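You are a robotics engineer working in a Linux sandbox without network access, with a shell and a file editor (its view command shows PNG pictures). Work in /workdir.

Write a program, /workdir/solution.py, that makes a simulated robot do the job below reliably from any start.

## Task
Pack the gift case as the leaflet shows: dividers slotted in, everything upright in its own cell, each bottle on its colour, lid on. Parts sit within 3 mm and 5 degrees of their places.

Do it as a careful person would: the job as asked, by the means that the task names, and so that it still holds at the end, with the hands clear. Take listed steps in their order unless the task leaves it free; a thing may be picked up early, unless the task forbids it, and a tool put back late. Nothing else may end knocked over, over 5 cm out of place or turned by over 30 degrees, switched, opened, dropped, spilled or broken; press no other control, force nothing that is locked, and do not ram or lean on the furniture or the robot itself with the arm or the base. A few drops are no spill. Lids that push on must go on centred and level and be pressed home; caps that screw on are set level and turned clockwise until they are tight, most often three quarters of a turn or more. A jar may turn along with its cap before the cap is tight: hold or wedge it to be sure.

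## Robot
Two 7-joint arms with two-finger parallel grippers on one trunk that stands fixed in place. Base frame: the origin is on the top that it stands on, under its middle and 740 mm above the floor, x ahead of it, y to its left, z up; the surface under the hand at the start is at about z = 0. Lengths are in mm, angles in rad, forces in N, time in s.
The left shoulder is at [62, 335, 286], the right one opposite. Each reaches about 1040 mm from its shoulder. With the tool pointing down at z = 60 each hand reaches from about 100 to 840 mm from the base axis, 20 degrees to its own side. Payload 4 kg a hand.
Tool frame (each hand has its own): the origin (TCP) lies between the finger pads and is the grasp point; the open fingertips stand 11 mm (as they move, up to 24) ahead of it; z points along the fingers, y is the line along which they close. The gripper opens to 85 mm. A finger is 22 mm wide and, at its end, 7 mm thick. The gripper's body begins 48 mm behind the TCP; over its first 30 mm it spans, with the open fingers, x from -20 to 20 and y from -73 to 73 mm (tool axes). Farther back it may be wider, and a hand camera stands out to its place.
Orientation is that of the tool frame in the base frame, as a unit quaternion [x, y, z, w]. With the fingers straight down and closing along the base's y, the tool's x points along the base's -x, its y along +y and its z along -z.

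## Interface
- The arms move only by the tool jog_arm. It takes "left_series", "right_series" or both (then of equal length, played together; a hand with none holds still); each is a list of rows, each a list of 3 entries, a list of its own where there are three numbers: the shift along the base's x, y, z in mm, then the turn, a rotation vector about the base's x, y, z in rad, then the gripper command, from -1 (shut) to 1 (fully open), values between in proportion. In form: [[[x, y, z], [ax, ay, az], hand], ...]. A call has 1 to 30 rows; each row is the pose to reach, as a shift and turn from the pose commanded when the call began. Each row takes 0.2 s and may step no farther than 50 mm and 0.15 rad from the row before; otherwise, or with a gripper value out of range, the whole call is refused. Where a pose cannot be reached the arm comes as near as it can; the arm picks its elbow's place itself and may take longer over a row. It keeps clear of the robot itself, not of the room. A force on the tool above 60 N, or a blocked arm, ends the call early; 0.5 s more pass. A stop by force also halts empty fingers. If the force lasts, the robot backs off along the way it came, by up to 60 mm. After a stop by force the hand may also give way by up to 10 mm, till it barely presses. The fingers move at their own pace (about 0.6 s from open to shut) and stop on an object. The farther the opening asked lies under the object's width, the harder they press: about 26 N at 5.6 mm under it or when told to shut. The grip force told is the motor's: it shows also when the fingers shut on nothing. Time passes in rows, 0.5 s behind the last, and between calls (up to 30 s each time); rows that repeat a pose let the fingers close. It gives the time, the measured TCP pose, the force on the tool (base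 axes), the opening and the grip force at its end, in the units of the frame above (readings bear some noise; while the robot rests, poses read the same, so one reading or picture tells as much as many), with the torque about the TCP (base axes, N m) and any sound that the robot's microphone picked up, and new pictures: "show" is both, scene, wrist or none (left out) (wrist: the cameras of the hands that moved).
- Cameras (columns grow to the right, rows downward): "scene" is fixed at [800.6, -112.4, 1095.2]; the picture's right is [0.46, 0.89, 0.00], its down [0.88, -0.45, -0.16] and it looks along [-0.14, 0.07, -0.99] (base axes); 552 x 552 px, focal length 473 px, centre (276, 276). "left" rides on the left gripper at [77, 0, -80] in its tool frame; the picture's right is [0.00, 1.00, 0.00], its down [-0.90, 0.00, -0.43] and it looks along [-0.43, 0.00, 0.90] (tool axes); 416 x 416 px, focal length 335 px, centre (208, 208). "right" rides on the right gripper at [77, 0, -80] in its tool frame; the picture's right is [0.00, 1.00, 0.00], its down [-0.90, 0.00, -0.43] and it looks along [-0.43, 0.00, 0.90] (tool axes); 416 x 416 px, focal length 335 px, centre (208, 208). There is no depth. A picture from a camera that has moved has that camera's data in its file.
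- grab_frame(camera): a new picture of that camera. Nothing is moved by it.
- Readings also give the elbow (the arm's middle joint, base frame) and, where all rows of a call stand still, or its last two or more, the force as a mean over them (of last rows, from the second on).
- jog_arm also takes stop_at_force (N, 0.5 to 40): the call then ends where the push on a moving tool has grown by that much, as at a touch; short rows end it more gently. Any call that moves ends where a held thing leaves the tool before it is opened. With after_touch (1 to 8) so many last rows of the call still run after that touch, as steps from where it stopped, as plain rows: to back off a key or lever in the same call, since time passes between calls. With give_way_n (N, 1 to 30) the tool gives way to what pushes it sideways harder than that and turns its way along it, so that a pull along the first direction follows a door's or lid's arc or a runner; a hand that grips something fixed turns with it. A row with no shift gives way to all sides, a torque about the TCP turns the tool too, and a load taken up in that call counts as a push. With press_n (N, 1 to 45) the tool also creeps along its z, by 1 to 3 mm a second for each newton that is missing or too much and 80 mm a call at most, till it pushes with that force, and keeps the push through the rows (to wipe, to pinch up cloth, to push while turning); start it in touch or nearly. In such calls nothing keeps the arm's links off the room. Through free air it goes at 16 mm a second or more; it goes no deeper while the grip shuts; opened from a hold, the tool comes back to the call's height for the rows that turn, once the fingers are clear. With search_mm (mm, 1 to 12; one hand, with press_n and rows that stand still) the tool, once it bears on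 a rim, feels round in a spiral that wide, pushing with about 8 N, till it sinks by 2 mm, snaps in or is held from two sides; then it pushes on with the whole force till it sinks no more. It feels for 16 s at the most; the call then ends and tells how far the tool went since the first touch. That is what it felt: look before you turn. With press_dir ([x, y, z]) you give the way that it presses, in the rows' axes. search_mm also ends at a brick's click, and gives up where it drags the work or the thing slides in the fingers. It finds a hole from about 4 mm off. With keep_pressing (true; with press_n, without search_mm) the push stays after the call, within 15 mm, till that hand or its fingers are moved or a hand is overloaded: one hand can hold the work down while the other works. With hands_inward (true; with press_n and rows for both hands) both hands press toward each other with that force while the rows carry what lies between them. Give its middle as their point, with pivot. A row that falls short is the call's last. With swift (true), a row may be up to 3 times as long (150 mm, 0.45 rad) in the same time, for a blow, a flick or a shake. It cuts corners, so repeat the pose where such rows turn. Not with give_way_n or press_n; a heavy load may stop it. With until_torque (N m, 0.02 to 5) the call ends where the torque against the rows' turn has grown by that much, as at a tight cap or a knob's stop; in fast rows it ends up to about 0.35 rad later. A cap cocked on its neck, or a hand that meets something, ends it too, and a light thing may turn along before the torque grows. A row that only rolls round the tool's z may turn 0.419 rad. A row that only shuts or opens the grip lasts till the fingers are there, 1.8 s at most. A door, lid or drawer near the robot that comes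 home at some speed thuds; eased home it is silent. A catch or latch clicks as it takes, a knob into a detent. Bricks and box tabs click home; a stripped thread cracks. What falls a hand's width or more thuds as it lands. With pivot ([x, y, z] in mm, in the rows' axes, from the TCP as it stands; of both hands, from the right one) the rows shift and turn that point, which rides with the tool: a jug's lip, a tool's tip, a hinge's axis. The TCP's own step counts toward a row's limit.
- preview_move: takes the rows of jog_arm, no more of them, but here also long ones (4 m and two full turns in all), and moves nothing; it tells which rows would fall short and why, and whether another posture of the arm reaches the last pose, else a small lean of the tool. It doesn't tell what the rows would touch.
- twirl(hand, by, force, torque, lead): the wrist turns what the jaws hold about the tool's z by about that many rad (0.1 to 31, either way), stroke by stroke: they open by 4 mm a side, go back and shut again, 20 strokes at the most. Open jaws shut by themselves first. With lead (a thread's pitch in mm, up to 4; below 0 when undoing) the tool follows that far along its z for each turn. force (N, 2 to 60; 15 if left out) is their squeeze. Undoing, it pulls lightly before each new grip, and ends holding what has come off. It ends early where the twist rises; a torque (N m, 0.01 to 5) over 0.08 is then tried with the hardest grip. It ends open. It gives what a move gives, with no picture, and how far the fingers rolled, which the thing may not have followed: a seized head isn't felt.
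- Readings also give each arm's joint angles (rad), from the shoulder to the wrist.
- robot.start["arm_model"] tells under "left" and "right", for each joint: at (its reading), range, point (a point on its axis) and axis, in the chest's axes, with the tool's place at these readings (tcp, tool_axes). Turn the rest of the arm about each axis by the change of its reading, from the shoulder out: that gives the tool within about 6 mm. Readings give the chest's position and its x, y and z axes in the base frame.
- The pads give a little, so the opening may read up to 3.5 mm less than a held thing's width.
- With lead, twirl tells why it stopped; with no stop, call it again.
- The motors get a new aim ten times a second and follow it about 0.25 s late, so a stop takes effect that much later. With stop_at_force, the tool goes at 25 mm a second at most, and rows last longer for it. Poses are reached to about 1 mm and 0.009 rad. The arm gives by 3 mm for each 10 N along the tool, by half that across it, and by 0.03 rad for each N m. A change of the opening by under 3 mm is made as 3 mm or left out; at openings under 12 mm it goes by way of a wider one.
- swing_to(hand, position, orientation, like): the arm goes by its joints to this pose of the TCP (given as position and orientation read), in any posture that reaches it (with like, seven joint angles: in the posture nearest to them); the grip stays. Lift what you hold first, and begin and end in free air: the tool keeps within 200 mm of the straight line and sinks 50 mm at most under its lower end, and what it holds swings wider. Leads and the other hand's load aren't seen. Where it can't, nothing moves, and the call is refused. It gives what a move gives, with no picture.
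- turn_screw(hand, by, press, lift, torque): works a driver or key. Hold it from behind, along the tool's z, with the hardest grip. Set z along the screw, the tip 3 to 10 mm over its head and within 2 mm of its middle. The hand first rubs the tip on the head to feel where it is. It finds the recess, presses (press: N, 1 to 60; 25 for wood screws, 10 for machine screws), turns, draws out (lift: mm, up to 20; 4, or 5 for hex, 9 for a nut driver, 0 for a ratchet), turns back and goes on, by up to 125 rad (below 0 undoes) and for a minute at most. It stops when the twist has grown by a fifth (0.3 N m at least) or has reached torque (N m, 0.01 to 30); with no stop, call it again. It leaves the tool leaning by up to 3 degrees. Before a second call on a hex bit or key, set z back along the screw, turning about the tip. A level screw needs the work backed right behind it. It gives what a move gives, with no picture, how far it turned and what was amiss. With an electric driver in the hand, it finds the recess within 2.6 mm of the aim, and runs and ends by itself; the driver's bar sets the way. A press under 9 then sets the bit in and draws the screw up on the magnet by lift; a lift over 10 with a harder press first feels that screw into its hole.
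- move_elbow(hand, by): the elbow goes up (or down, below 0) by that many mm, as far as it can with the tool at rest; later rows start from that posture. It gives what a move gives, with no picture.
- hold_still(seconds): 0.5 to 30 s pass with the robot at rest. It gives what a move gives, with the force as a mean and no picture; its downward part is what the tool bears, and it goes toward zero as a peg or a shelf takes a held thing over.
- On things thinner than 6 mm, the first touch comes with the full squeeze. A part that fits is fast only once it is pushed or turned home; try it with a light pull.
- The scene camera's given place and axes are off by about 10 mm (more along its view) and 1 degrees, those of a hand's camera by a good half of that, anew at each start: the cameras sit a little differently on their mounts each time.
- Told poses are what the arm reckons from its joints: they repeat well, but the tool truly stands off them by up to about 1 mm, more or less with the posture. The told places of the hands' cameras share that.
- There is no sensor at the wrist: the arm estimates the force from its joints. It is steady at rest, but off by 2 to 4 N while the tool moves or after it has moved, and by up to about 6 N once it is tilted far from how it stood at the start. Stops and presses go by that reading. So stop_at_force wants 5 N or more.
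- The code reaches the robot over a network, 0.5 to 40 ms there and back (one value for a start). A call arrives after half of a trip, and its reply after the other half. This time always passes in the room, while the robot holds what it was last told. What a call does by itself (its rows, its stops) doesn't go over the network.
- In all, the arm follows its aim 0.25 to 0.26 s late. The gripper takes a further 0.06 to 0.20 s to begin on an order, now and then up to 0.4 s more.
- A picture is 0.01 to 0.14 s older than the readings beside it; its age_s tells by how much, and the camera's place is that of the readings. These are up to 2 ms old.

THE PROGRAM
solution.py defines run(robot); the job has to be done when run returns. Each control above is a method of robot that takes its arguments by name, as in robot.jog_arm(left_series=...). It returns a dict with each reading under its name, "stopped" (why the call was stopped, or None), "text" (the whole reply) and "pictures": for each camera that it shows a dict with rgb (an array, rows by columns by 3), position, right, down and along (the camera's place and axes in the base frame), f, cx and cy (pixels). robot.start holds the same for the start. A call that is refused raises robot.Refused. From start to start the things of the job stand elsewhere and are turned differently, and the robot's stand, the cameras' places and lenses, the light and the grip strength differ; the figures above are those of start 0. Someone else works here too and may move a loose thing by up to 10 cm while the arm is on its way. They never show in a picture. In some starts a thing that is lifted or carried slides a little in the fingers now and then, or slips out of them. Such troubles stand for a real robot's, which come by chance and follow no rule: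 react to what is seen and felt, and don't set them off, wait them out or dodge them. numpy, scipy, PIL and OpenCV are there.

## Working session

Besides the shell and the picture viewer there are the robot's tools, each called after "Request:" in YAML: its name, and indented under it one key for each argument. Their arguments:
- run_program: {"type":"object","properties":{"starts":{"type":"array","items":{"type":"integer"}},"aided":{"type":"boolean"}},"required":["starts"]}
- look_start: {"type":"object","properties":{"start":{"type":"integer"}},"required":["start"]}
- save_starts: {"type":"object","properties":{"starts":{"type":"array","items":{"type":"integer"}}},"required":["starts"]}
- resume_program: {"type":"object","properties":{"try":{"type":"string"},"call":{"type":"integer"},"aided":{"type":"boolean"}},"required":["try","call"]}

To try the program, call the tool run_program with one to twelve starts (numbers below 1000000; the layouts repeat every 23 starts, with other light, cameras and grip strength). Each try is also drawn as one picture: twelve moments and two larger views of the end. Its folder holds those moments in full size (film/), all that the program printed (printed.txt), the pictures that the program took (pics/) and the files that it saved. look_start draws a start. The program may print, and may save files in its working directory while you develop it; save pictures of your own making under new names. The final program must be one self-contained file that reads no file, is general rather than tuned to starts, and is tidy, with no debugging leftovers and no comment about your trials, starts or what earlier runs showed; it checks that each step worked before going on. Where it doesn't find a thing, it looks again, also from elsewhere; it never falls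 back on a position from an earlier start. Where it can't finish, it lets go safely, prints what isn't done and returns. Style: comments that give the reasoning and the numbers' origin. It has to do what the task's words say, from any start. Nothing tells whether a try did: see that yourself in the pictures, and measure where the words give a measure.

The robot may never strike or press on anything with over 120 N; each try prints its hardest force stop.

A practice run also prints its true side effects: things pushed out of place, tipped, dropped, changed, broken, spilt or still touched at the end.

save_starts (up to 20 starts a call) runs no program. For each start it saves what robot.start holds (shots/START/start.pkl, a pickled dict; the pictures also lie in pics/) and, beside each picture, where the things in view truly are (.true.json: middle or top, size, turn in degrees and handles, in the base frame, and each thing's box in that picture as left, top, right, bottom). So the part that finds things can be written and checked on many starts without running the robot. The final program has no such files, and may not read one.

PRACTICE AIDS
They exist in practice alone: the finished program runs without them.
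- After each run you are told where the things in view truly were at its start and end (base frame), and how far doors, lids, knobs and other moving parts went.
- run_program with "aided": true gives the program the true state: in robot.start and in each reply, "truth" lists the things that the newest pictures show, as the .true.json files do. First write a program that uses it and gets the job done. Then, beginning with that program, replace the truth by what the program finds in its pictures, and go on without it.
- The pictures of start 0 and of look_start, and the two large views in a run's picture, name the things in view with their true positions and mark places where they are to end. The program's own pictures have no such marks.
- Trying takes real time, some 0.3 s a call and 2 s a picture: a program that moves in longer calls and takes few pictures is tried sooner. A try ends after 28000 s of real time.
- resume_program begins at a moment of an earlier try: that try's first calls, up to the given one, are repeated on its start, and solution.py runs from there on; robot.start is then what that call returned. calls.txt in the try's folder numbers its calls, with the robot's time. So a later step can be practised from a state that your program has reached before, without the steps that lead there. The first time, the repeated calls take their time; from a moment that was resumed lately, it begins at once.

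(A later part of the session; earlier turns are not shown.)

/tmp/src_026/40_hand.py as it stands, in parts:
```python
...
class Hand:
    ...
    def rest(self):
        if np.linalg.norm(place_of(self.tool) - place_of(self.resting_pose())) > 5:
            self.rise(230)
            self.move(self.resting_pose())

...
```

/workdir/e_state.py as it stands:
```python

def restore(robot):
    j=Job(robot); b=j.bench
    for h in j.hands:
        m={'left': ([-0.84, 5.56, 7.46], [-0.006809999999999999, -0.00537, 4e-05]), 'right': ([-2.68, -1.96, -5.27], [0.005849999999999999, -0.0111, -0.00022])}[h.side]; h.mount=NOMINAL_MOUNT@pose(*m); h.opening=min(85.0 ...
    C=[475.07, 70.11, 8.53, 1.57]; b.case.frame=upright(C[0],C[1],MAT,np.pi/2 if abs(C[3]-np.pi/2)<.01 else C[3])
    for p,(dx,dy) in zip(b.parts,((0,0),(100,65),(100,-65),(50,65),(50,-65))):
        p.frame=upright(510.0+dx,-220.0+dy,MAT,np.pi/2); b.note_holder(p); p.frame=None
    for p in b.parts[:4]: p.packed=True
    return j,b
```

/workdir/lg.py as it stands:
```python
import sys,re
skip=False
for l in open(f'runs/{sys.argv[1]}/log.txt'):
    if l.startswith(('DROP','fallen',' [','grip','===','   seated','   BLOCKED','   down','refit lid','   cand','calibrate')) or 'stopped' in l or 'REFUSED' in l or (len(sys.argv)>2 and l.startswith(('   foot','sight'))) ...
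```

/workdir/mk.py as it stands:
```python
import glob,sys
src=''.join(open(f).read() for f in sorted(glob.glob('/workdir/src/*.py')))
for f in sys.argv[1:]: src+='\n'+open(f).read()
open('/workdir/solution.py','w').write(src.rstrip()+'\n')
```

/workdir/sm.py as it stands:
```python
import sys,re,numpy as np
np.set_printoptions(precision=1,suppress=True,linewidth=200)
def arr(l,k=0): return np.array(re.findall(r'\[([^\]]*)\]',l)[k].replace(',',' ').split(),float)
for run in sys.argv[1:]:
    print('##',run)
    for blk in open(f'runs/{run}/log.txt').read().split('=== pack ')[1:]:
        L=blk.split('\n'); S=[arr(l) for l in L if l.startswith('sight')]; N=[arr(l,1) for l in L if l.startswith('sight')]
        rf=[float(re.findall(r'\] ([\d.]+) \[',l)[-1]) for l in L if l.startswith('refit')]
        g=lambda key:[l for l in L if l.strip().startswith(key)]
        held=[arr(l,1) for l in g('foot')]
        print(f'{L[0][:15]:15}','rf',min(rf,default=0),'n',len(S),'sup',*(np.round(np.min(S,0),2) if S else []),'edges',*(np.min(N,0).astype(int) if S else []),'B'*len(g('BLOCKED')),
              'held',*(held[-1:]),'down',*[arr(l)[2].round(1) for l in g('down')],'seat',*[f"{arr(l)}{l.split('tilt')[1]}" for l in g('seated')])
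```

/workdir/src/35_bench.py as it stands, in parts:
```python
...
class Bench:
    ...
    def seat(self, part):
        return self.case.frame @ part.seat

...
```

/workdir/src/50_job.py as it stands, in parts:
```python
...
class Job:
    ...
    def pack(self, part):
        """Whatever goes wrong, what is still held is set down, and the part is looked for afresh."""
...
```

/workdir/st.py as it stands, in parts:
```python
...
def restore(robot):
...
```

```bash
cd /workdir && cat st.py e7.py; grep -n "DROP\|===" runs/025_start7/log.txt | head -5; awk '/DROP short divider 1/{f=1} f' runs/025_start7/log.txt | head -14 | cut -c1-150; awk '/DROP short divider 1/{f=1} f' runs/025_start3/log.txt | head -14 | cut -c1-150; sed -n 180,192p runs/025_start7/calls.txt
```

```text
"""st.py RUN NPACKED X Y [extra code] -> e_state.py: restores the program's state for a resume"""
import sys,re,numpy as np
run,n,X,Y=sys.argv[1],int(sys.argv[2]),float(sys.argv[3]),float(sys.argv[4])
M={}
for l in open(f'runs/{run}/log.txt'):
    if l.startswith('calibrate'):
        g=[np.array(a.split(),float) for a in re.findall(r'\[([^\]]*)\]',l)]; M[l.split()[1]]=(g[1].tolist(),(g[2]/1e3).tolist()); C=g[0].tolist()
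open('e_state.py','w').write(f'''
def restore(robot):
    j=Job(robot); b=j.bench
    for h in j.hands:
        m={M}[h.side]; h.mount=NOMINAL_MOUNT@pose(*m); h.opening=min(85.0,float(h.reading('width')))
    C={C}; b.case.frame=upright(C[0],C[1],MAT,np.pi/2 if abs(C[3]-np.pi/2)<.01 else C[3])
    for p,(dx,dy) in zip(b.parts,((0,0),(100,65),(100,-65),(50,65),(50,-65))):
        p.home=upright({X}+dx,{Y}+dy,MAT,np.pi/2)
    for p in b.parts[:{n}]: p.packed=True
    return j,b
''')

def run(robot):
    j,b=restore(robot)
    p=b.parts[4]; h=j.right
    h.opening=0
    try: h.rise(h.tool[2,3]+80); h.nudge((3,0,0),(0,0.2,0))
    except Trouble as t: print(t)
    h.set_opening(14)
    robot.grab_frame(camera='scene')
    po=Job.pass_on
    def pass_on(part,g,t,grip):
        try: po(part,g,t,grip)
        finally: robot.grab_frame(camera='scene'); g.look(); t.look()
    j.pass_on=pass_on
    j.pack(p)
98:=== pack long divider
110:DROP long divider (np.float64(1.440941255444992), -0.6925248930034638, -28.14398036541013) (0, np.float64(-0.187487063622607), 0)
276:=== pack long divider
332:=== pack short divider 1
353:DROP short divider 1 (np.float64(-2.5036326115253806), 0.5638699008790984, -37.148928631693586) (0, np.float64(0.07099737107568449), 0)
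DROP short divider 1 (np.float64(-2.5036326115253806), 0.5638699008790984, -37.148928631693586) (0, np.float64(0.07099737107568449), 0)
  #192 jog r 428.2 4 [657.4, -154.9, 152.4] F [0.0, 0.1, -2.2] w 2.9  
  #193 jog r 429.5 3 [657.2, -154.9, 152.2] F [-0.2, 0.2, -2.1] w 14.1  
  #195 jog l 430.8 4 [449.6, 430.0, 370.3] F [-0.8, 0.5, -1.5] w 85.1  
  #196 jog r 432.1 4 [659.7, -155.1, 182.6] F [1.0, -0.6, 0.2] w 14.1  
  #197 jog r 433.4 3 [658.8, -154.8, 229.8] F [0.8, -1.1, -1.9] w 14.1  
  #198 jog r 436.5 13 [450.5, -430.1, 339.7] F [-0.5, 0.7, -0.2] w 14.1  
  #199 jog l 437.4 2 [449.7, 429.8, 339.6] F [-2.5, 0.3, 0.5] w 85.1  
  #200 jog l 439.4 7 [415.5, 609.5, 322.7] F [-1.2, 1.0, 0.3] w 85.1  
  #201 jog l 440.1 1 [415.5, 609.6, 322.6] F [-1.6, 1.0, 0.8] w 85.1 {'show': 'wrist'} 
  #202 jog l 441.6 5 [415.6, 469.3, 322.9] F [-1.0, 0.8, -1.1] w 85.1  
  #203 jog l 442.3 1 [415.7, 469.5, 323.1] F [-1.2, 0.9, -0.8] w 85.1 {'show': 'wrist'} 
  #204 jog l 444.0 5 [414.9, 328.9, 322.8] F [-1.1, 0.2, -0.2] w 85.1  
  #205 jog l 444.7 1 [415.1, 329.3, 322.7] F [-1.1, 0.2, -0.3] w 85.1 {'show': 'wrist'} 
DROP short divider 1 (np.float64(1.7557692907309783), 0.2852907350891907, -44.9065586966386) (0, np.float64(-0.10176990127362673), 0)
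  #175 jog r 392.4 5 [612.0, -204.8, 144.2] F [0.8, -0.5, 0.7] w 2.9  
  #176 jog r 393.7 3 [612.1, -205.0, 144.3] F [0.6, -0.4, 0.9] w 14.1  
  #178 jog l 395.0 4 [450.6, 429.2, 370.5] F [-0.9, -0.9, -2.1] w 85.1  
  #179 jog r 396.1 3 [609.2, -204.9, 174.5] F [0.5, -1.2, -1.9] w 14.1  
  #180 jog r 397.4 4 [608.5, -205.0, 230.3] F [0.4, -1.4, -2.6] w 14.1  
  #181 jog r 400.1 11 [449.7, -429.6, 339.9] F [0.5, -0.7, -0.7] w 14.1  
  #182 jog l 401.2 2 [449.5, 430.1, 340.2] F [0.6, -1.3, 0.8] w 85.1  
  #183 jog l 403.3 7 [413.5, 602.8, 310.9] F [0.4, -3.2, 1.1] w 85.1  
  #184 jog l 404.0 1 [413.6, 602.3, 311.0] F [0.6, -3.2, 1.1] w 85.1 {'show': 'wrist'} 
  #185 jog l 405.5 5 [413.9, 461.1, 311.8] F [1.4, -1.6, 0.9] w 85.1  
  #186 jog l 406.2 1 [414.0, 462.0, 311.8] F [1.7, -1.5, 0.8] w 85.1 {'show': 'wrist'} 
  #187 jog l 407.8 5 [412.5, 321.6, 310.7] F [0.9, -0.6, -0.7] w 85.1  
  #188 jog l 408.5 1 [412.9, 322.6, 310.8] F [0.9, -0.4, -0.8] w 85.1 {'show': 'wrist'} 
180 408.9 s jog_arm
181 412.2 s jog_arm
182 412.9 s jog_arm
183 414.4 s jog_arm
184 417.1 s jog_arm
185 417.8 s jog_arm
186 419.0 s jog_arm
187 420.1 s jog_arm
188 421.2 s jog_arm
189 423.3 s jog_arm
190 424.8 s jog_arm
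191 426.9 s jog_arm
192 428.2 s jog_arm
```

```bash
cd /workdir && python st.py 025_start7 1 560 -220 && cat > e9.py <<'E'

def run(robot):
    j,b=restore(robot)
    for p in b.parts[2:5]: p.frame=p.home.copy()
    for p in b.parts[:1]: p.frame=b.seat(p)
    try:
        for p in b.parts[:5]: j.pack(p)
    except Trouble as t: print('FAILED',t)
    for h in j.hands: h.rest()
    print([p.name for p in b.parts if p.packed])
E
python mk.py e_state.py e9.py devwrap.py
```

```text
(no output)
```

Request:
resume_program:
  try: "025_start7"
  call: 199

```text
start 7: the program ran to its end; ended at 1532 s after 470 calls; force stops 0; side effects: none; picture: runs/027_start7/film.png
truly, at the start (base frame, mm): long divider middle [560.0, -220.0, 36.0], turned 90.0 degrees; short divider middle [660.0, -285.0, 36.0], turned 90.0 degrees; short divider middle [660.0, -155.0, 36.0], turned 90.0 degrees; short divider middle [610.0, -285.0, 36.0], turned 90.0 degrees; short divider middle [610.0, -155.0, 36.0], turned 90.0 degrees; cherry gift bottle middle [545.0, 320.0, 55.0], turned 100.0 degrees; ginger gift bottle middle [671.0, 53.0, 55.0], turned 120.0 degrees; lemon gift bottle middle [452.0, 362.0, 55.0], turned 71.0 degrees; mint gift bottle middle [474.0, 457.0, 55.0], turned 68.0 degrees; vanilla gift bottle middle [557.0, 401.0, 55.0], turned -102.0 degrees; cinnamon gift bottle middle [478.0, 296.0, 55.0], turned 17.0 degrees; elderberry gift bottle middle [696.0, 413.0, 55.0], turned -5.0 degrees; lavender gift bottle middle [652.0, 159.0, 55.0], turned -37.0 degrees; recipe tube middle [545.0, 460.0, 53.0], turned 90.0 degrees; bar measure middle [635.0, 390.0, 51.0], turned 90.0 degrees; gift case lid middle [420.0, -262.0, 56.0], turned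 -93.0 degrees
truly, at the end (base frame, mm): long divider middle [525.0, 69.0, 42.0], turned 90.0 degrees; short divider middle [525.0, 2.0, 42.0], turned 0.0 degrees; short divider middle [525.0, 137.0, 42.0], turned 180.0 degrees; short divider middle [525.0, 47.0, 42.0], turned 0.0 degrees; short divider middle [525.0, 92.0, 42.0], turned 0.0 degrees; cherry gift bottle middle [545.0, 320.0, 55.0], turned 100.0 degrees; ginger gift bottle middle [671.0, 53.0, 55.0], turned 120.0 degrees; lemon gift bottle middle [452.0, 362.0, 55.0], turned 71.0 degrees; mint gift bottle middle [474.0, 457.0, 55.0], turned 68.0 degrees; vanilla gift bottle middle [557.0, 401.0, 55.0], turned -102.0 degrees; cinnamon gift bottle middle [478.0, 296.0, 55.0], turned 17.0 degrees; elderberry gift bottle middle [696.0, 413.0, 55.0], turned -5.0 degrees; lavender gift bottle middle [652.0, 159.0, 55.0], turned -37.0 degrees; recipe tube middle [545.0, 460.0, 53.0], turned 90.0 degrees; bar measure middle [635.0, 390.0, 51.0], turned 90.0 degrees; gift case lid middle [420.0, -262.0, 56.0], turned -93.0 degrees
Starting over with the short divider 4: the short divider 4 is not where it was last seen.
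['long divider', 'short divider 1', 'short divider 2', 'short divider 3', 'short divider 4']
```

```bash
cd /workdir; python lg.py 027_start7 | grep -v "cand\|refit lid" | cut -c1-170; awk '/=== pack short divider 4/{n++} n==1' runs/027_start7/log.txt | cut -c1-180 | head -32
```

```text
fallen 0.8176028347847625 [[  -0.      0.76   -0.65  646.69]
 [  -1.     -0.      0.   -155.15]
 [  -0.      0.65    0.76    8.46]
 [   0.      0.      0.      1.  ]]
fallen 0.8089832563317189 [[  -0.      0.76   -0.65  646.53]
 [  -1.     -0.      0.   -155.13]
 [  -0.      0.65    0.76    8.97]
 [   0.      0.      0.      1.  ]]
=== pack short divider 1
grip -15.0 126 3 [ 0.    0.   63.98] 0.0 [ 659.86 -285.29    8.  ]
   down [-0.63  0.61 16.58]
   seated [-0.33  0.47 -0.4 ] tilt 3
fallen 0.8253659140261183 [[  -0.      0.76   -0.65  646.68]
 [  -1.     -0.     -0.   -155.15]
 [  -0.      0.65    0.76    8.91]
 [   0.      0.      0.      1.  ]]
=== pack short divider 2
grip -15.0 72 3 [ 0.    0.   63.98] 0.0 [ 609.93 -285.35    8.  ]
   down [-0.48  0.15 16.16]
   seated [ 0.07  0.23 -0.78] tilt 3
fallen 0.8220411147204987 [[  -0.      0.75   -0.66  646.79]
 [  -1.     -0.      0.   -155.05]
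 [  -0.      0.66    0.75    8.66]
 [   0.      0.      0.      1.  ]]
=== pack short divider 3
grip -11.106726129568138 18 3 [ 0.    0.   71.98] 0.0 [ 609.4  -155.22    8.  ]
   down [-0.39  0.08 16.91]
   seated [-0.65  0.53 -0.64] tilt 6
fallen 0.810664067358721 [[   0.      0.43   -0.9   647.69]
 [  -1.     -0.     -0.   -154.92]
 [  -0.      0.9     0.43    9.21]
 [   0.      0.      0.      1.  ]]
=== pack short divider 4
grip -5.9633692196087384 4 56.0 [ 0.    9.74 30.59] 10.439878889453961 [ 647.69 -154.92    9.21]
  #365 jog r 1278.5 3 [624.8, -156.0, 33.2] F [0.6, -1.2, 1.1] w 2.9  stopped in row 1 (right hand): the held thing left the tool; the commanded pose is now the
fallen 0.8624071886707932 [[  -0.      0.42    0.91  621.24]
 [  -1.      0.     -0.   -155.48]
 [  -0.     -0.91    0.42    8.91]
 [   0.      0.      0.      1.  ]]
=== pack short divider 4
grip -5.99178275765571 4 56.0 [ 0.   -9.74 30.59] 9.897220285745354 [ 621.24 -155.48    8.91]
   down [ 0.16 -0.71 16.74]
   seated [-0.52 -0.19 -0.22] tilt 3
=== pack short divider 4
grip -5.9633692196087384 4 56.0 [ 0.    9.74 30.59] 10.439878889453961 [ 647.69 -154.92    9.21]
  #362 jog r 1267.4 13 [628.7, -154.6, 174.5] F [1.0, 1.1, 1.3] w 66.6  
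  #363 jog r 1273.9 30 [628.2, -155.1, 55.5] F [0.6, -0.8, 0.1] w 66.6 {'stop_at_force': 6} 
     settle [ 0.54 -0.04  0.19] [ 4.46 -1.98  0.38]
  #364 jog r 1277.0 13 [624.7, -155.1, 31.8] F [0.4, 0.2, 1.3] w 66.9 {'stop_at_force': 6} 
  #365 jog r 1278.5 3 [624.8, -156.0, 33.2] F [0.6, -1.2, 1.1] w 2.9  stopped in row 1 (right hand): the held thing left the tool; the commanded pose is now the
  #366 jog r 1280.4 3 [625.2, -156.2, 33.5] F [0.5, -0.8, -0.5] w 65.9  
  #367 jog l 1281.7 4 [449.5, 429.9, 369.7] F [-1.3, 2.0, -2.8] w 85.1  
  #368 jog r 1283.0 4 [631.1, -156.0, 62.6] F [0.1, -1.6, -1.0] w 65.9  
  #369 jog r 1285.1 8 [630.8, -156.0, 175.3] F [-0.7, -0.8, -0.5] w 65.9  
  #370 jog r 1286.4 4 [631.0, -156.4, 230.8] F [-0.7, -2.0, -2.6] w 65.9  
  #371 jog r 1289.5 13 [449.1, -430.2, 339.7] F [1.5, 0.9, 0.0] w 65.9  
  #372 jog l 1290.4 2 [449.9, 429.8, 339.3] F [-1.6, 1.3, -2.1] w 85.1  
  #373 jog l 1292.5 7 [415.6, 610.0, 323.5] F [-1.7, -0.1, 1.2] w 85.1  
  #374 jog l 1293.2 1 [415.6, 610.1, 323.4] F [-1.7, -0.1, 1.2] w 85.1 {'show': 'wrist'} 
  #375 jog l 1294.7 5 [415.1, 468.6, 322.9] F [-2.2, -0.1, 0.8] w 85.1  
  #376 jog l 1295.4 1 [415.5, 469.5, 322.9] F [-1.9, -0.7, 0.5] w 85.1 {'show': 'wrist'} 
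  #377 jog l 1296.9 5 [414.9, 328.9, 322.4] F [-0.2, 1.6, -0.1] w 85.1  
  #378 jog l 1297.6 1 [414.9, 329.5, 322.3] F [-0.2, 1.5, -0.1] w 85.1 {'show': 'wrist'} 
  #379 jog l 1299.3 5 [415.1, 189.2, 323.5] F [-1.0, 1.0, 1.0] w 85.1  
  #380 jog l 1300.0 1 [415.1, 189.1, 323.5] F [-1.0, 1.0, 1.0] w 85.1 {'show': 'wrist'} 
  #381 jog l 1301.5 5 [415.9, 49.1, 322.0] F [-2.2, -0.3, 0.0] w 85.1  
  #382 jog l 1302.2 1 [415.9, 49.5, 322.1] F [-2.2, -0.2, -0.2] w 85.1 {'show': 'wrist'} 
  #383 jog l 1303.8 5 [555.8, 49.7, 323.6] F [-1.0, -0.2, 0.1] w 85.1  
  #384 jog l 1304.5 1 [555.3, 49.8, 323.4] F [-1.3, -0.1, -0.1] w 85.1 {'show': 'wrist'} 
  #385 jog l 1306.0 5 [555.3, 189.8, 322.9] F [-1.2, -0.6, 0.9] w 85.1  
  #386 jog l 1306.7 1 [555.3, 189.6, 322.1] F [-1.3, -0.3, 1.0] w 85.1 {'show': 'wrist'} 
  #387 jog l 1308.3 5 [555.4, 330.0, 323.4] F [-1.4, 0.1, 0.1] w 85.1  
  #388 jog l 1309.0 1 [555.4, 329.5, 323.5] F [-1.3, 0.1, 0.1] w 85.1 {'show': 'wrist'} 
  #389 jog l 1310.7 5 [554.7, 469.8, 322.6] F [-1.1, -1.0, -0.8] w 85.1  
  #390 jog l 1311.4 1 [554.8, 469.6, 322.8] F [-1.1, -1.1, -0.7] w 85.1 {'show': 'wrist'} 
```

```bash
cd /workdir && python mk.py devwrap.py && python -c "import ast;ast.parse(open('solution.py').read())"
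```

```text
(no output)
```

Request:
run_program:
  starts: [104,105,106,107,108,109]

```text
start 104: the program ran to its end; ended at 1098 s after 536 calls; force stops 0; side effects: none; picture: runs/028_start104/film.png
truly, at the start (base frame, mm): long divider middle [560.0, -270.0, 36.0], turned 90.0 degrees; short divider middle [660.0, -335.0, 36.0], turned 90.0 degrees; short divider middle [660.0, -205.0, 36.0], turned 90.0 degrees; short divider middle [610.0, -335.0, 36.0], turned 90.0 degrees; short divider middle [610.0, -205.0, 36.0], turned 90.0 degrees; cherry gift bottle middle [545.0, 270.0, 55.0], turned 100.0 degrees; ginger gift bottle middle [391.0, 90.0, 55.0], turned 173.0 degrees; lemon gift bottle middle [418.0, -46.0, 55.0], turned 70.0 degrees; mint gift bottle middle [678.0, 415.0, 55.0], turned 38.0 degrees; vanilla gift bottle middle [485.0, 360.0, 55.0], turned 89.0 degrees; cinnamon gift bottle middle [382.0, 181.0, 55.0], turned 101.0 degrees; elderberry gift bottle middle [572.0, 335.0, 55.0], turned -109.0 degrees; lavender gift bottle middle [657.0, 19.0, 55.0], turned -132.0 degrees; recipe tube middle [556.0, 428.0, 53.0], turned -168.0 degrees; bar measure middle [484.0, 296.0, 51.0], turned -1.0 degrees; gift case lid middle [450.0, -270.0, 56.0], turned 90.0 degrees
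truly, at the end (base frame, mm): gift case lid middle [526.0, 20.0, 84.0], turned 90.0 degrees; tape dispenser middle [550.0, 650.0, 196.0], turned -90.0 degrees; cheesecloth middle [270.0, -409.0, 28.0], its own corners [[286.0, -391.0, 9.0], [327.0, -301.0, 5.0], [294.0, -474.0, 30.0], [230.0, -557.0, 1.0]], 21% lying open
Starting over with the lid: the lid is not where it was last seen.
The case is packed and closed.

start 105: the program ran to its end; ended at 1001 s after 480 calls; force stops 0; side effects: none; picture: runs/028_start105/film.png
truly, at the start (base frame, mm): long divider middle [560.0, -270.0, 36.0], turned 90.0 degrees; short divider middle [660.0, -335.0, 36.0], turned 90.0 degrees; short divider middle [660.0, -205.0, 36.0], turned 90.0 degrees; short divider middle [610.0, -335.0, 36.0], turned 90.0 degrees; short divider middle [610.0, -205.0, 36.0], turned 90.0 degrees; cherry gift bottle middle [481.0, 351.0, 55.0], turned -78.0 degrees; ginger gift bottle middle [378.0, 258.0, 55.0], turned 102.0 degrees; lemon gift bottle middle [414.0, 389.0, 55.0], turned 139.0 degrees; mint gift bottle middle [657.0, 399.0, 55.0], turned -75.0 degrees; vanilla gift bottle middle [554.0, 291.0, 55.0], turned -8.0 degrees; cinnamon gift bottle middle [484.0, 235.0, 55.0], turned 97.0 degrees; elderberry gift bottle middle [697.0, 297.0, 55.0], turned 57.0 degrees; lavender gift bottle middle [420.0, 102.0, 55.0], turned -60.0 degrees; recipe tube middle [518.0, 440.0, 53.0], turned 74.0 degrees; bar measure middle [624.0, 306.0, 51.0], turned 44.0 degrees; gift case lid middle [464.0, -293.0, 56.0], turned -99.0 degrees
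truly, at the end (base frame, mm): gift case lid middle [526.0, 21.0, 84.0], turned 90.0 degrees; stapler middle [340.0, 660.0, 176.0], turned -100.0 degrees; cheesecloth middle [270.0, -409.0, 28.0], its own corners [[286.0, -390.0, 9.0], [327.0, -301.0, 5.0], [294.0, -473.0, 30.0], [230.0, -557.0, 1.0]], 21% lying open
The case is packed and closed.

start 106: the program ran to its end; ended at 1100 s after 539 calls; force stops 0; side effects: none; picture: runs/028_start106/film.png
truly, at the start (base frame, mm): long divider middle [560.0, -320.0, 36.0], turned 90.0 degrees; short divider middle [660.0, -385.0, 36.0], turned 90.0 degrees; short divider middle [660.0, -255.0, 36.0], turned 90.0 degrees; short divider middle [610.0, -385.0, 36.0], turned 90.0 degrees; short divider middle [610.0, -255.0, 36.0], turned 90.0 degrees; cherry gift bottle middle [618.0, 246.0, 55.0], turned -13.0 degrees; ginger gift bottle middle [661.0, 138.0, 55.0], turned 89.0 degrees; lemon gift bottle middle [414.0, 329.0, 55.0], turned -139.0 degrees; mint gift bottle middle [662.0, 361.0, 55.0], turned -48.0 degrees; vanilla gift bottle middle [481.0, 314.0, 55.0], turned 93.0 degrees; cinnamon gift bottle middle [414.0, 131.0, 55.0], turned -83.0 degrees; elderberry gift bottle middle [696.0, 232.0, 55.0], turned -136.0 degrees; lavender gift bottle middle [692.0, 54.0, 55.0], turned 23.0 degrees; recipe tube middle [555.0, 382.0, 53.0], turned -165.0 degrees; bar measure middle [554.0, 297.0, 51.0], turned 163.0 degrees; gift case lid middle [450.0, -320.0, 56.0], turned 90.0 degrees
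truly, at the end (base frame, mm): gift case lid middle [526.0, -29.0, 84.0], turned 90.0 degrees; cheesecloth middle [270.0, -459.0, 28.0], its own corners [[286.0, -441.0, 9.0], [327.0, -351.0, 5.0], [294.0, -524.0, 30.0], [230.0, -607.0, 1.0]], 21% lying open
Starting over with the lid: the lid is not where it was last seen.
The case is packed and closed.

start 107: the program ran to its end; ended at 1146 s after 516 calls; force stops 0; side effects: none; picture: runs/028_start107/film.png
truly, at the start (base frame, mm): long divider middle [560.0, -270.0, 36.0], turned 90.0 degrees; short divider middle [660.0, -335.0, 36.0], turned 90.0 degrees; short divider middle [660.0, -205.0, 36.0], turned 90.0 degrees; short divider middle [610.0, -335.0, 36.0], turned 90.0 degrees; short divider middle [610.0, -205.0, 36.0], turned 90.0 degrees; cherry gift bottle middle [572.0, 334.0, 55.0], turned 17.0 degrees; ginger gift bottle middle [642.0, -3.0, 55.0], turned 170.0 degrees; lemon gift bottle middle [441.0, 311.0, 55.0], turned 172.0 degrees; mint gift bottle middle [640.0, 448.0, 55.0], turned 9.0 degrees; vanilla gift bottle middle [473.0, 373.0, 55.0], turned 74.0 degrees; cinnamon gift bottle middle [385.0, 38.0, 55.0], turned -35.0 degrees; elderberry gift bottle middle [689.0, 370.0, 55.0], turned 22.0 degrees; lavender gift bottle middle [635.0, 184.0, 55.0], turned 139.0 degrees; recipe tube middle [545.0, 410.0, 53.0], turned 90.0 degrees; bar measure middle [557.0, 275.0, 51.0], turned 80.0 degrees; gift case lid middle [451.0, -338.0, 56.0], turned -72.0 degrees
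truly, at the end (base frame, mm): gift case lid middle [526.0, 20.0, 84.0], turned -90.0 degrees; tape dispenser middle [550.0, 650.0, 196.0], turned -90.0 degrees; cheesecloth middle [270.0, -409.0, 28.0], its own corners [[286.0, -391.0, 9.0], [327.0, -301.0, 5.0], [294.0, -474.0, 30.0], [230.0, -557.0, 1.0]], 21% lying open
The case is packed and closed.

start 108: the program ran to its end; ended at 1188 s after 609 calls; force stops 0; side effects: none; picture: runs/028_start108/film.png
truly, at the start (base frame, mm): long divider middle [560.0, -270.0, 36.0], turned 90.0 degrees; short divider middle [660.0, -335.0, 36.0], turned 90.0 degrees; short divider middle [660.0, -205.0, 36.0], turned 90.0 degrees; short divider middle [610.0, -335.0, 36.0], turned 90.0 degrees; short divider middle [610.0, -205.0, 36.0], turned 90.0 degrees; cherry gift bottle middle [520.0, 268.0, 55.0], turned -166.0 degrees; ginger gift bottle middle [621.0, -20.0, 55.0], turned -30.0 degrees; lemon gift bottle middle [450.0, 325.0, 55.0], turned 176.0 degrees; mint gift bottle middle [451.0, 442.0, 55.0], turned -52.0 degrees; vanilla gift bottle middle [545.0, 340.0, 55.0], turned 111.0 degrees; cinnamon gift bottle middle [693.0, 69.0, 55.0], turned 27.0 degrees; elderberry gift bottle middle [635.0, 270.0, 55.0], turned 56.0 degrees; lavender gift bottle middle [388.0, 66.0, 55.0], turned -27.0 degrees; recipe tube middle [566.0, 447.0, 53.0], turned -79.0 degrees; bar measure middle [690.0, 342.0, 51.0], turned -145.0 degrees; gift case lid middle [450.0, -270.0, 56.0], turned 90.0 degrees
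truly, at the end (base frame, mm): gift case lid middle [526.0, 20.0, 84.0], turned -90.0 degrees; tape dispenser middle [550.0, 650.0, 196.0], turned -90.0 degrees; stapler middle [340.0, 660.0, 176.0], turned -100.0 degrees; cheesecloth middle [270.0, -409.0, 28.0], its own corners [[286.0, -391.0, 9.0], [327.0, -301.0, 5.0], [294.0, -474.0, 30.0], [230.0, -557.0, 1.0]], 21% lying open
Starting over with the short divider 3: it slipped out of the fingers.
Starting over with the yellow bottle: it slipped out of the fingers.
The case is packed and closed.

start 109: the program ran to its end; ended at 1285 s after 624 calls; force stops 0; side effects: none; picture: runs/028_start109/film.png
truly, at the start (base frame, mm): long divider middle [560.0, -370.0, 36.0], turned 90.0 degrees; short divider middle [660.0, -435.0, 36.0], turned 90.0 degrees; short divider middle [660.0, -305.0, 36.0], turned 90.0 degrees; short divider middle [610.0, -435.0, 36.0], turned 90.0 degrees; short divider middle [610.0, -305.0, 36.0], turned 90.0 degrees; cherry gift bottle middle [498.0, 174.0, 55.0], turned 16.0 degrees; ginger gift bottle middle [639.0, -108.0, 55.0], turned -33.0 degrees; mint gift bottle middle [466.0, 339.0, 55.0], turned -45.0 degrees; vanilla gift bottle middle [669.0, 286.0, 55.0], turned 39.0 degrees; cinnamon gift bottle middle [678.0, -12.0, 55.0], turned 25.0 degrees; elderberry gift bottle middle [670.0, 179.0, 55.0], turned 100.0 degrees; lavender gift bottle middle [413.0, 59.0, 55.0], turned -83.0 degrees; recipe tube middle [578.0, 331.0, 53.0], turned 146.0 degrees; bar measure middle [605.0, 242.0, 51.0], turned 100.0 degrees; gift case lid middle [450.0, -370.0, 56.0], turned 90.0 degrees; gift case middle [525.0, -80.0, 33.0], turned 90.0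 degrees
truly, at the end (base frame, mm): long divider middle [525.0, -79.0, 42.0], turned -90.0 degrees; short divider middle [660.0, -435.0, 36.0], turned 90.0 degrees; short divider middle [660.0, -305.0, 36.0], turned 90.0 degrees; short divider middle [610.0, -435.0, 36.0], turned 90.0 degrees; short divider middle [610.0, -301.0, 36.0], turned -89.0 degrees; cherry gift bottle middle [498.0, 174.0, 55.0], turned 16.0 degrees; ginger gift bottle middle [639.0, -108.0, 55.0], turned -33.0 degrees; lemon gift bottle middle [389.0, 226.0, 55.0], turned 174.0 degrees; mint gift bottle middle [466.0, 339.0, 55.0], turned -45.0 degrees; vanilla gift bottle middle [669.0, 286.0, 55.0], turned 39.0 degrees; cinnamon gift bottle middle [678.0, -12.0, 55.0], turned 25.0 degrees; elderberry gift bottle middle [670.0, 179.0, 55.0], turned 100.0 degrees; lavender gift bottle middle [413.0, 59.0, 55.0], turned -83.0 degrees; recipe tube middle [578.0, 331.0, 53.0], turned 146.0 degrees; bar measure middle [605.0, 242.0, 51.0], turned 100.0 degrees; gift case lid middle [450.0, -370.0, 56.0], turned 90.0 degrees
truly, parts that move: stapler arm turns from 0 (shut) to 9 (open) degrees: -0 at the start, -0 to -0 on the way, -0 at the end
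Starting over with the short divider 1: the left arm cannot reach [618. -56. 249.].
Starting over with the short divider 1: the left arm cannot reach [617. -56. 249.].
Starting over with the short divider 1: the left arm cannot reach [617. -56. 249.].
Starting over with the short divider 1: the left arm cannot reach [617. -56. 249.].
Starting over with the short divider 1: the left arm cannot reach [617. -56. 249.].
Starting over with the short divider 1: it slipped out of the fingers.
Starting over with the short divider 1: the left arm cannot reach [617. -56. 249.].
Stopped: the short divider 1 could not be packed.
Not done: short divider 1, short divider 2, short divider 3, short divider 4, measure, recipe tube, green bottle, yellow bottle, orange bottle, red bottle, blue bottle, purple bottle, brown bottle, cream bottle, lid.
```

```bash
cd /workdir; python sm.py 028_start104 028_start105 028_start106 028_start107 028_start108 | cut -c1-190
```

```text
## 028_start104
long divider    rf 0.65 n 4 sup 0.93 0.78 0.98 0.9 edges 364 89 294 227  held [-5.   0.1 71.4] down 0.1 seat [0.8 0.  0.2] 3
short divider 1 rf 0.91 n 4 sup 0.9 0.82 0.98 0.8 edges 258 94 343 100  held [ 1.1  0.  63.6] down 16.6 seat [ 0.5 -0.4 -0.3] 2
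short divider 2 rf 0.91 n 4 sup 0.9 0.82 0.98 0.77 edges 381 99 364 100  held [ 0.7 -0.  70.6] down 17.1 seat [ 0.3  0.3 -0.1] 3
short divider 3 rf 0.91 n 4 sup 0.82 0.83 0.94 0.81 edges 303 91 399 99  held [ 0.3 -0.  63.6] down 16.8 seat [-0.4  0.2 -0.2] 5
short divider 4 rf 0.93 n 5 sup 0.92 0.8 0.92 0.87 edges 262 97 426 99  held [ 0.6 -0.1 68.6] down 17.3 seat [-0.7  0.4 -0.3] 3
measure         rf 0.85 n 3 sup 0.88 0.84 edges 651 100  held [-0.  -0.2 94.2] down 1.0 seat [-0.9  0.7  0. ] 0
recipe tube     rf 0.7 n 3 sup 0.89 0.81 edges 603 130  held [ 0.9  0.5 94.8] down 1.5 seat [ 0.2 -0.3  0. ] 0
green bottle    rf 0.84 n 3 sup 0.94 0.93 edges 407 104  held [  0.6  -0.  100. ] down 0.6 seat [ 0.4 -0.1  0. ] 0
yellow bottle   rf 0.92 n 3 sup 0.9 0.91 edges 500 104  held [ 0.9 -0.  99.1] down 1.1 seat [0.  0.2 0. ] 0
orange bottle   rf 0.88 n 3 sup 0.88 0.85 edges 435 120  held [ 1.7  0.3 99.5] down 0.8 seat [ 0.1 -0.2  0. ] 0
red bottle      rf 0.88 n 3 sup 0.85 0.91 edges 368 84  held [ 1.2  0.1 99.4] down 1.2 seat [0.  0.2 0. ] 0
blue bottle     rf 0.81 n 3 sup 0.9 0.88 edges 357 104  held [  0.6   0.1 100.2] down 0.4 seat [-0.3  0.   0. ] 0
purple bottle   rf 0.77 n 3 sup 0.85 0.86 edges 406 98  held [  0.3   0.3 100.5] down 0.4 seat [0.8 0.6 0. ] 0
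brown bottle    rf 0.85 n 3 sup 0.89 0.89 edges 335 118  held [ 1.4  0.5 99.6] down 0.7 seat [ 0.4 -0.3  0. ] 0
cream bottle    rf 0.72 n 4 sup 0.7 0.86 edges 210 109  held [ 1.2 -0.1 99.9] down 1.8 seat [-0.5  1.2  0. ] 0 [-0.8  0.8  0. ] 0 [0.3 0.1 0. ] 0 [ 0.5 -0.6  0. ] 0 [0.4 0.  0. ] 0 [-0.2  0.
lid             rf 0.0 n 0 sup edges  held down seat
lid             rf 0.92 n 4 sup 0.0 1.0 0.93 0.94 edges 0 56 62 349  held [  1.3  -0.1 104.2] down -0.8 seat [-0.1 -0.3 -0.6] 4
## 028_start105
long divider    rf 0.89 n 4 sup 0.86 0.87 0.96 0.89 edges 379 94 295 226  held [-2.3 -0.2 64.2] down -0.6 seat [ 0.1 -0.1  0.3] 1
short divider 1 rf 0.92 n 4 sup 0.87 0.97 0.94 0.78 edges 277 91 343 99  held [-0.  -0.1 64.5] down 17.0 seat [-0.3  0.1 -0.5] 6
short divider 2 rf 0.94 n 4 sup 0.93 0.93 0.97 0.77 edges 379 91 364 97  held [ 0.2 -0.  64.1] down 17.4 seat [-0.5 -0.1 -0.5] 4
short divider 3 rf 0.9 n 4 sup 0.9 0.9 0.94 0.71 edges 376 91 399 98  held [-0.5 -0.1 64.4] down 16.7 seat [ 0.6  0.5 -0.3] 3
short divider 4 rf 0.94 n 4 sup 0.77 0.95 0.9 0.73 edges 273 94 421 99  held [ 0.  -0.1 64.7] down 16.2 seat [-0.5  0.5 -0.3] 4
measure         rf 0.89 n 3 sup 0.87 0.79 edges 641 105  held [ 0.1  0.  91.4] down 0.7 seat [ 0.7 -0.2  0. ] 0
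recipe tube     rf 0.67 n 3 sup 0.85 0.75 edges 616 112  held [-0.1 -0.5 95.4] down 0.8 seat [-0.4 -0.5  0. ] 0
green bottle    rf 0.87 n 3 sup 0.89 0.92 edges 440 104  held [  0.3  -0.1 100.6] down 0.3 seat [0.3 0.  0. ] 0
yellow bottle   rf 0.91 n 3 sup 0.83 0.85 edges 549 95  held [-0.3  0.  97.7] down 2.9 seat [-0.3  0.3  0. ] 0
orange bottle   rf 0.94 n 4 sup 0.83 0.91 edges 444 104  held [ 2.1 -0.3 99.5] down 0.8 seat [-0.6 -0.5  0. ] 0
red bottle      rf 0.92 n 3 sup 0.9 0.9 edges 341 104  held [  1.3  -0.2 100.9] down -0.2 seat [0.2 0.2 0. ] 0
blue bottle     rf 0.8 n 3 sup 0.88 0.94 edges 320 104  held [  1.3   0.2 100.5] down 0.2 seat [-0.5  0.5  0. ] 0
purple bottle   rf 0.76 n 3 sup 0.83 0.87 edges 384 104  held [ 1.6 -0.2 99.2] down 1.3 seat [0.3 0.  0. ] 0
brown bottle    rf 0.79 n 3 sup 0.78 0.86 edges 255 115  held [ 0.6  0.1 99.2] down 1.0 seat [-0.6  0.1  0. ] 0
cream bottle    rf 0.7 n 3 sup 0.74 0.86 edges 218 110  held [  1.   -0.  100.2] down 0.6 seat [-1.1  1.3  0. ] 0 [0.8 0.1 0. ] 0 [-0.1  0.   0. ] 0 [0.6 0.2 0. ] 0 [0.2 0.6 0. ] 0 [-1.  -0.
lid             rf 0.85 n 4 sup 0.0 1.0 0.99 0.98 edges 0 62 66 339  held [  1.1  -0.5 103.8] down -1.1 seat [ 0.1 -0.  -0.9] 1
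## 028_start106
long divider    rf 0.86 n 5 sup 0.93 0.75 0.99 0.62 edges 395 103 300 211  held [-9.6 -0.1 64.2] down 0.2 seat [ 0.2 -0.1 -0.1] 2
short divider 1 rf 0.87 n 4 sup 0.86 0.79 0.96 0.88 edges 304 92 346 99  held [-0.1  0.1 64.6] down 16.7 seat [-0.4  0.1 -0.4] 5
short divider 2 rf 0.9 n 4 sup 0.91 0.77 0.98 0.87 edges 415 92 367 99  held [-0.2  0.2 65. ] down 16.6 seat [-0.5  0.2 -0.4] 5
short divider 3 rf 0.92 n 4 sup 0.87 0.75 0.98 0.79 edges 389 92 400 99  held [-0.7  0.1 64.9] down 16.3 seat [-0.6  0.1 -0.3] 8
short divider 4 rf 0.85 n 4 sup 0.88 0.8 0.98 0.82 edges 303 92 428 99  held [-0.   0.2 64.4] down 16.6 seat [-0.3  0.  -0.2] 7
measure         rf 0.76 n 3 sup 0.96 0.71 edges 661 104  held [-0.1  0.1 92.1] down 1.2 seat [0.7 0.4 0. ] 0
recipe tube     rf 0.86 n 3 sup 0.94 0.92 edges 603 133  held [-0.2 -0.3 95.9] down 1.0 seat [-0.9 -0.8  0. ] 0
green bottle    rf 0.88 n 3 sup 0.93 0.88 edges 421 104  held [ 1.8 -0.6 98.8] down 1.0 seat [-0.6  0.4  0. ] 0
yellow bottle   rf 0.89 n 3 sup 0.92 0.89 edges 506 100  held [ 0.9  0.  99.2] down 1.1 seat [-0.3  0.3  0. ] 0
orange bottle   rf 0.88 n 3 sup 0.93 0.91 edges 466 87  held [ 1.6  0.5 99.5] down 0.8 seat [-0.1 -0.2  0. ] 0
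red bottle      rf 0.94 n 3 sup 0.9 0.88 edges 368 84  held [ 0.3  0.4 99.9] down 1.0 seat [ 0.  -0.5  0. ] 0
blue bottle     rf 0.85 n 3 sup 0.94 0.86 edges 370 102  held [-9.1  0.2 99.2] down 0.6 seat [0.  0.6 0. ] 0
purple bottle   rf 0.84 n 3 sup 0.94 0.87 edges 393 105  held [ 0.8 -0.7 99.5] down 1.2 seat [ 0.1 -0.1  0. ] 0
brown bottle    rf 0.84 n 3 sup 0.92 0.9 edges 366 118  held [ 0.6  0.5 99.7] down 0.3 seat [-0.3  1.2  0. ] 0
cream bottle    rf 0.71 n 3 sup 0.92 0.84 edges 189 91  held [ 0.5  0.3 99.1] down 1.2 seat [ 0.4 -0.5  0. ] 0 [0.5 0.4 0. ] 0 [-0.3 -0.3  0. ] 0 [-0.2  0.4  0. ] 0 [0.1 0.8 0. ] 0 [-0.8  0.
lid             rf 0.27 n 0 sup edges  held down seat
lid             rf 0.99 n 4 sup 0.0 1.0 0.97 0.95 edges 0 68 68 359  held [  2.2  -0.2 104.4] down -1.0 seat [ 0.7 -0.4 -0.7] 4
## 028_start107
long divider    rf 0.93 n 5 sup 0.94 0.73 0.97 0.8 edges 372 98 292 225  held [-1.5 -0.1 65. ] down 0.2 seat [ 0.2  0.5 -0.4] 5
short divider 1 rf 0.86 n 5 sup 0.88 0.87 0.94 0.77 edges 281 92 344 98  held [-0.3 -0.2 64.3] down 17.4 seat [-0.2 -0.1 -0.2] 7
short divider 2 rf 0.91 n 4 sup 0.92 0.87 0.85 0.73 edges 397 92 364 95  held [ 0.  -0.2 65.1] down 16.8 seat [-0.9 -0.2 -1. ] 3
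short divider 3 rf 0.93 n 4 sup 0.96 0.81 0.79 0.69 edges 389 92 397 98  held [ 0.5 -0.2 63.8] down 16.6 seat [ 0.3 -0.3 -0.5] 3
short divider 4 rf 0.92 n 5 sup 0.89 0.8 0.72 0.64 edges 327 92 428 97  held [ 0.1 -0.2 64.9] down 16.5 seat [-0.   0.  -0.5] 3
measure         rf 0.85 n 6 sup 0.85 0.73 edges 631 102 B held [-1.4  0.1 94. ] down -0.0 seat [-1.   0.2  0. ] 0
recipe tube     rf 0.6 n 3 sup 0.76 0.8 edges 581 134  held [ 0.1 -0.1 96.1] down 0.3 seat [0.7 0.4 0. ] 0
green bottle    rf 0.76 n 3 sup 0.76 0.87 edges 411 82  held [ 0.5  0.1 99.8] down 0.2 seat [-0.2  0.1  0. ] 0
yellow bottle   rf 0.88 n 3 sup 0.76 0.88 edges 493 81  held [ 2.5  0.3 99.8] down 0.9 seat [0.6 0.8 0. ] 0
orange bottle   rf 0.93 n 3 sup 0.8 0.92 edges 451 120  held [  1.7  -0.5 100.2] down 0.6 seat [-0.4 -0.   0. ] 0
red bottle      rf 0.89 n 4 sup 0.73 0.92 edges 364 91  held [  0.5  -0.2 106.6] down -0.2 seat [-0.3 -0.2  0. ] 0
blue bottle     rf 0.73 n 3 sup 0.79 0.87 edges 338 83  held [  0.1  -0.1 100.7] down 0.1 seat [-0.3  0.3  0. ] 0
purple bottle   rf 0.68 n 3 sup 0.82 0.88 edges 390 82  held [ 1.3  0.  99.5] down 0.4 seat [-0.4 -0.1  0. ] 0
brown bottle    rf 0.86 n 3 sup 0.93 0.86 edges 319 125  held [  0.7   0.2 100.3] down 0.3 seat [-0.1 -1.1  0. ] 0
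cream bottle    rf 0.82 n 7 sup 0.78 0.77 edges 189 89 B held [ 0.3 -0.2 99.7] down 1.0 seat [ 0.1 -0.4  0. ] 0 [-0.8  0.5  0. ] 0 [0.5 1.2 0. ] 0 [-0.3  0.3  0. ] 0 [0.6 1.5 0. ] 0 [-0.4  0
lid             rf 0.92 n 4 sup 0.0 1.0 0.93 0.94 edges 0 55 64 333  held [  2.6   0.1 104.7] down -1.2 seat [-0.5 -0.1 -0.9] 2
## 028_start108
long divider    rf 0.94 n 4 sup 0.89 0.9 0.95 0.91 edges 407 30 295 226  held [ 0.4  0.1 70.9] down -0.3 seat [ 0.6 -0.3  0.1] 1
short divider 1 rf 0.93 n 4 sup 0.94 0.95 0.9 0.82 edges 248 74 331 99  held [-0.5  0.2 63.5] down 16.6 seat [-0.6  0.  -0.3] 3
short divider 2 rf 0.91 n 4 sup 0.97 1.0 0.98 0.84 edges 332 74 360 100  held [ 0.8  0.  65. ] down 16.7 seat [ 0.2 -0.2 -0.3] 3
short divider 3 rf 0.26 n 0 sup edges  held down seat
short divider 3 rf 0.94 n 4 sup 0.94 0.97 0.96 0.84 edges 298 74 396 99  held [-0.1 -0.1 64.8] down 16.5 seat [ 0.2  0.2 -0.4] 1
short divider 4 rf 0.93 n 4 sup 0.93 1.0 0.97 0.77 edges 249 74 422 99  held [ 0.   0.2 64.5] down 16.8 seat [-0.6  0.3 -0.1] 6
measure         rf 0.83 n 3 sup 0.94 0.73 edges 633 106  held [-0.5  0.2 91.8] down 0.8 seat [-0.2  0.3  0. ] 0
recipe tube     rf 0.73 n 3 sup 0.91 0.88 edges 597 131  held [ 1.3 -0.2 94.8] down 1.3 seat [0.3 0.3 0. ] 0
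green bottle    rf 0.81 n 3 sup 0.91 0.93 edges 435 102  held [ 1.2  0.5 99.7] down 0.6 seat [-0.4  0.1  0. ] 0
yellow bottle   rf 0.4 n 0 sup edges  held down seat
yellow bottle   rf 0.89 n 3 sup 0.93 0.84 edges 523 104  held [ 0.7  0.8 99.5] down 1.0 seat [0.3 0.9 0. ] 0
orange bottle   rf 0.91 n 3 sup 0.9 0.85 edges 410 106  held [  1.1   0.6 100.1] down 0.6 seat [-0.3  0.8  0. ] 0
red bottle      rf 0.91 n 3 sup 0.92 0.92 edges 339 109  held [  0.3  -0.1 105. ] down 0.6 seat [-0.5  0.4  0. ] 0
blue bottle     rf 0.85 n 3 sup 0.93 0.92 edges 311 104  held [ 0.7 -0.3 98.8] down 1.1 seat [0.  0.7 0. ] 0
purple bottle   rf 0.81 n 3 sup 0.94 0.88 edges 369 106  held [ 1.4 -0.1 99.7] down 1.1 seat [ 0.4 -0.3  0. ] 0
brown bottle    rf 0.89 n 3 sup 0.93 0.94 edges 220 111  held [-9.6  0.1 99.7] down 0.9 seat [-0.1 -0.6  0. ] 0
cream bottle    rf 0.74 n 3 sup 0.93 0.85 edges 216 113  held [  1.9   0.3 100.2] down 0.8 seat [-0.9  1.1  0. ] 0 [-0.3  0.4  0. ] 0 [0.7 1.  0. ] 0 [-0.   0.6  0. ] 0 [0.9 1.2 0. ] 0 [-0.7
lid             rf 0.94 n 4 sup 0.0 1.0 0.96 0.96 edges 0 43 62 346  held [  1.4   0.  103.9] down -0.9 seat [-0.  -0.5 -0.8] 1
```

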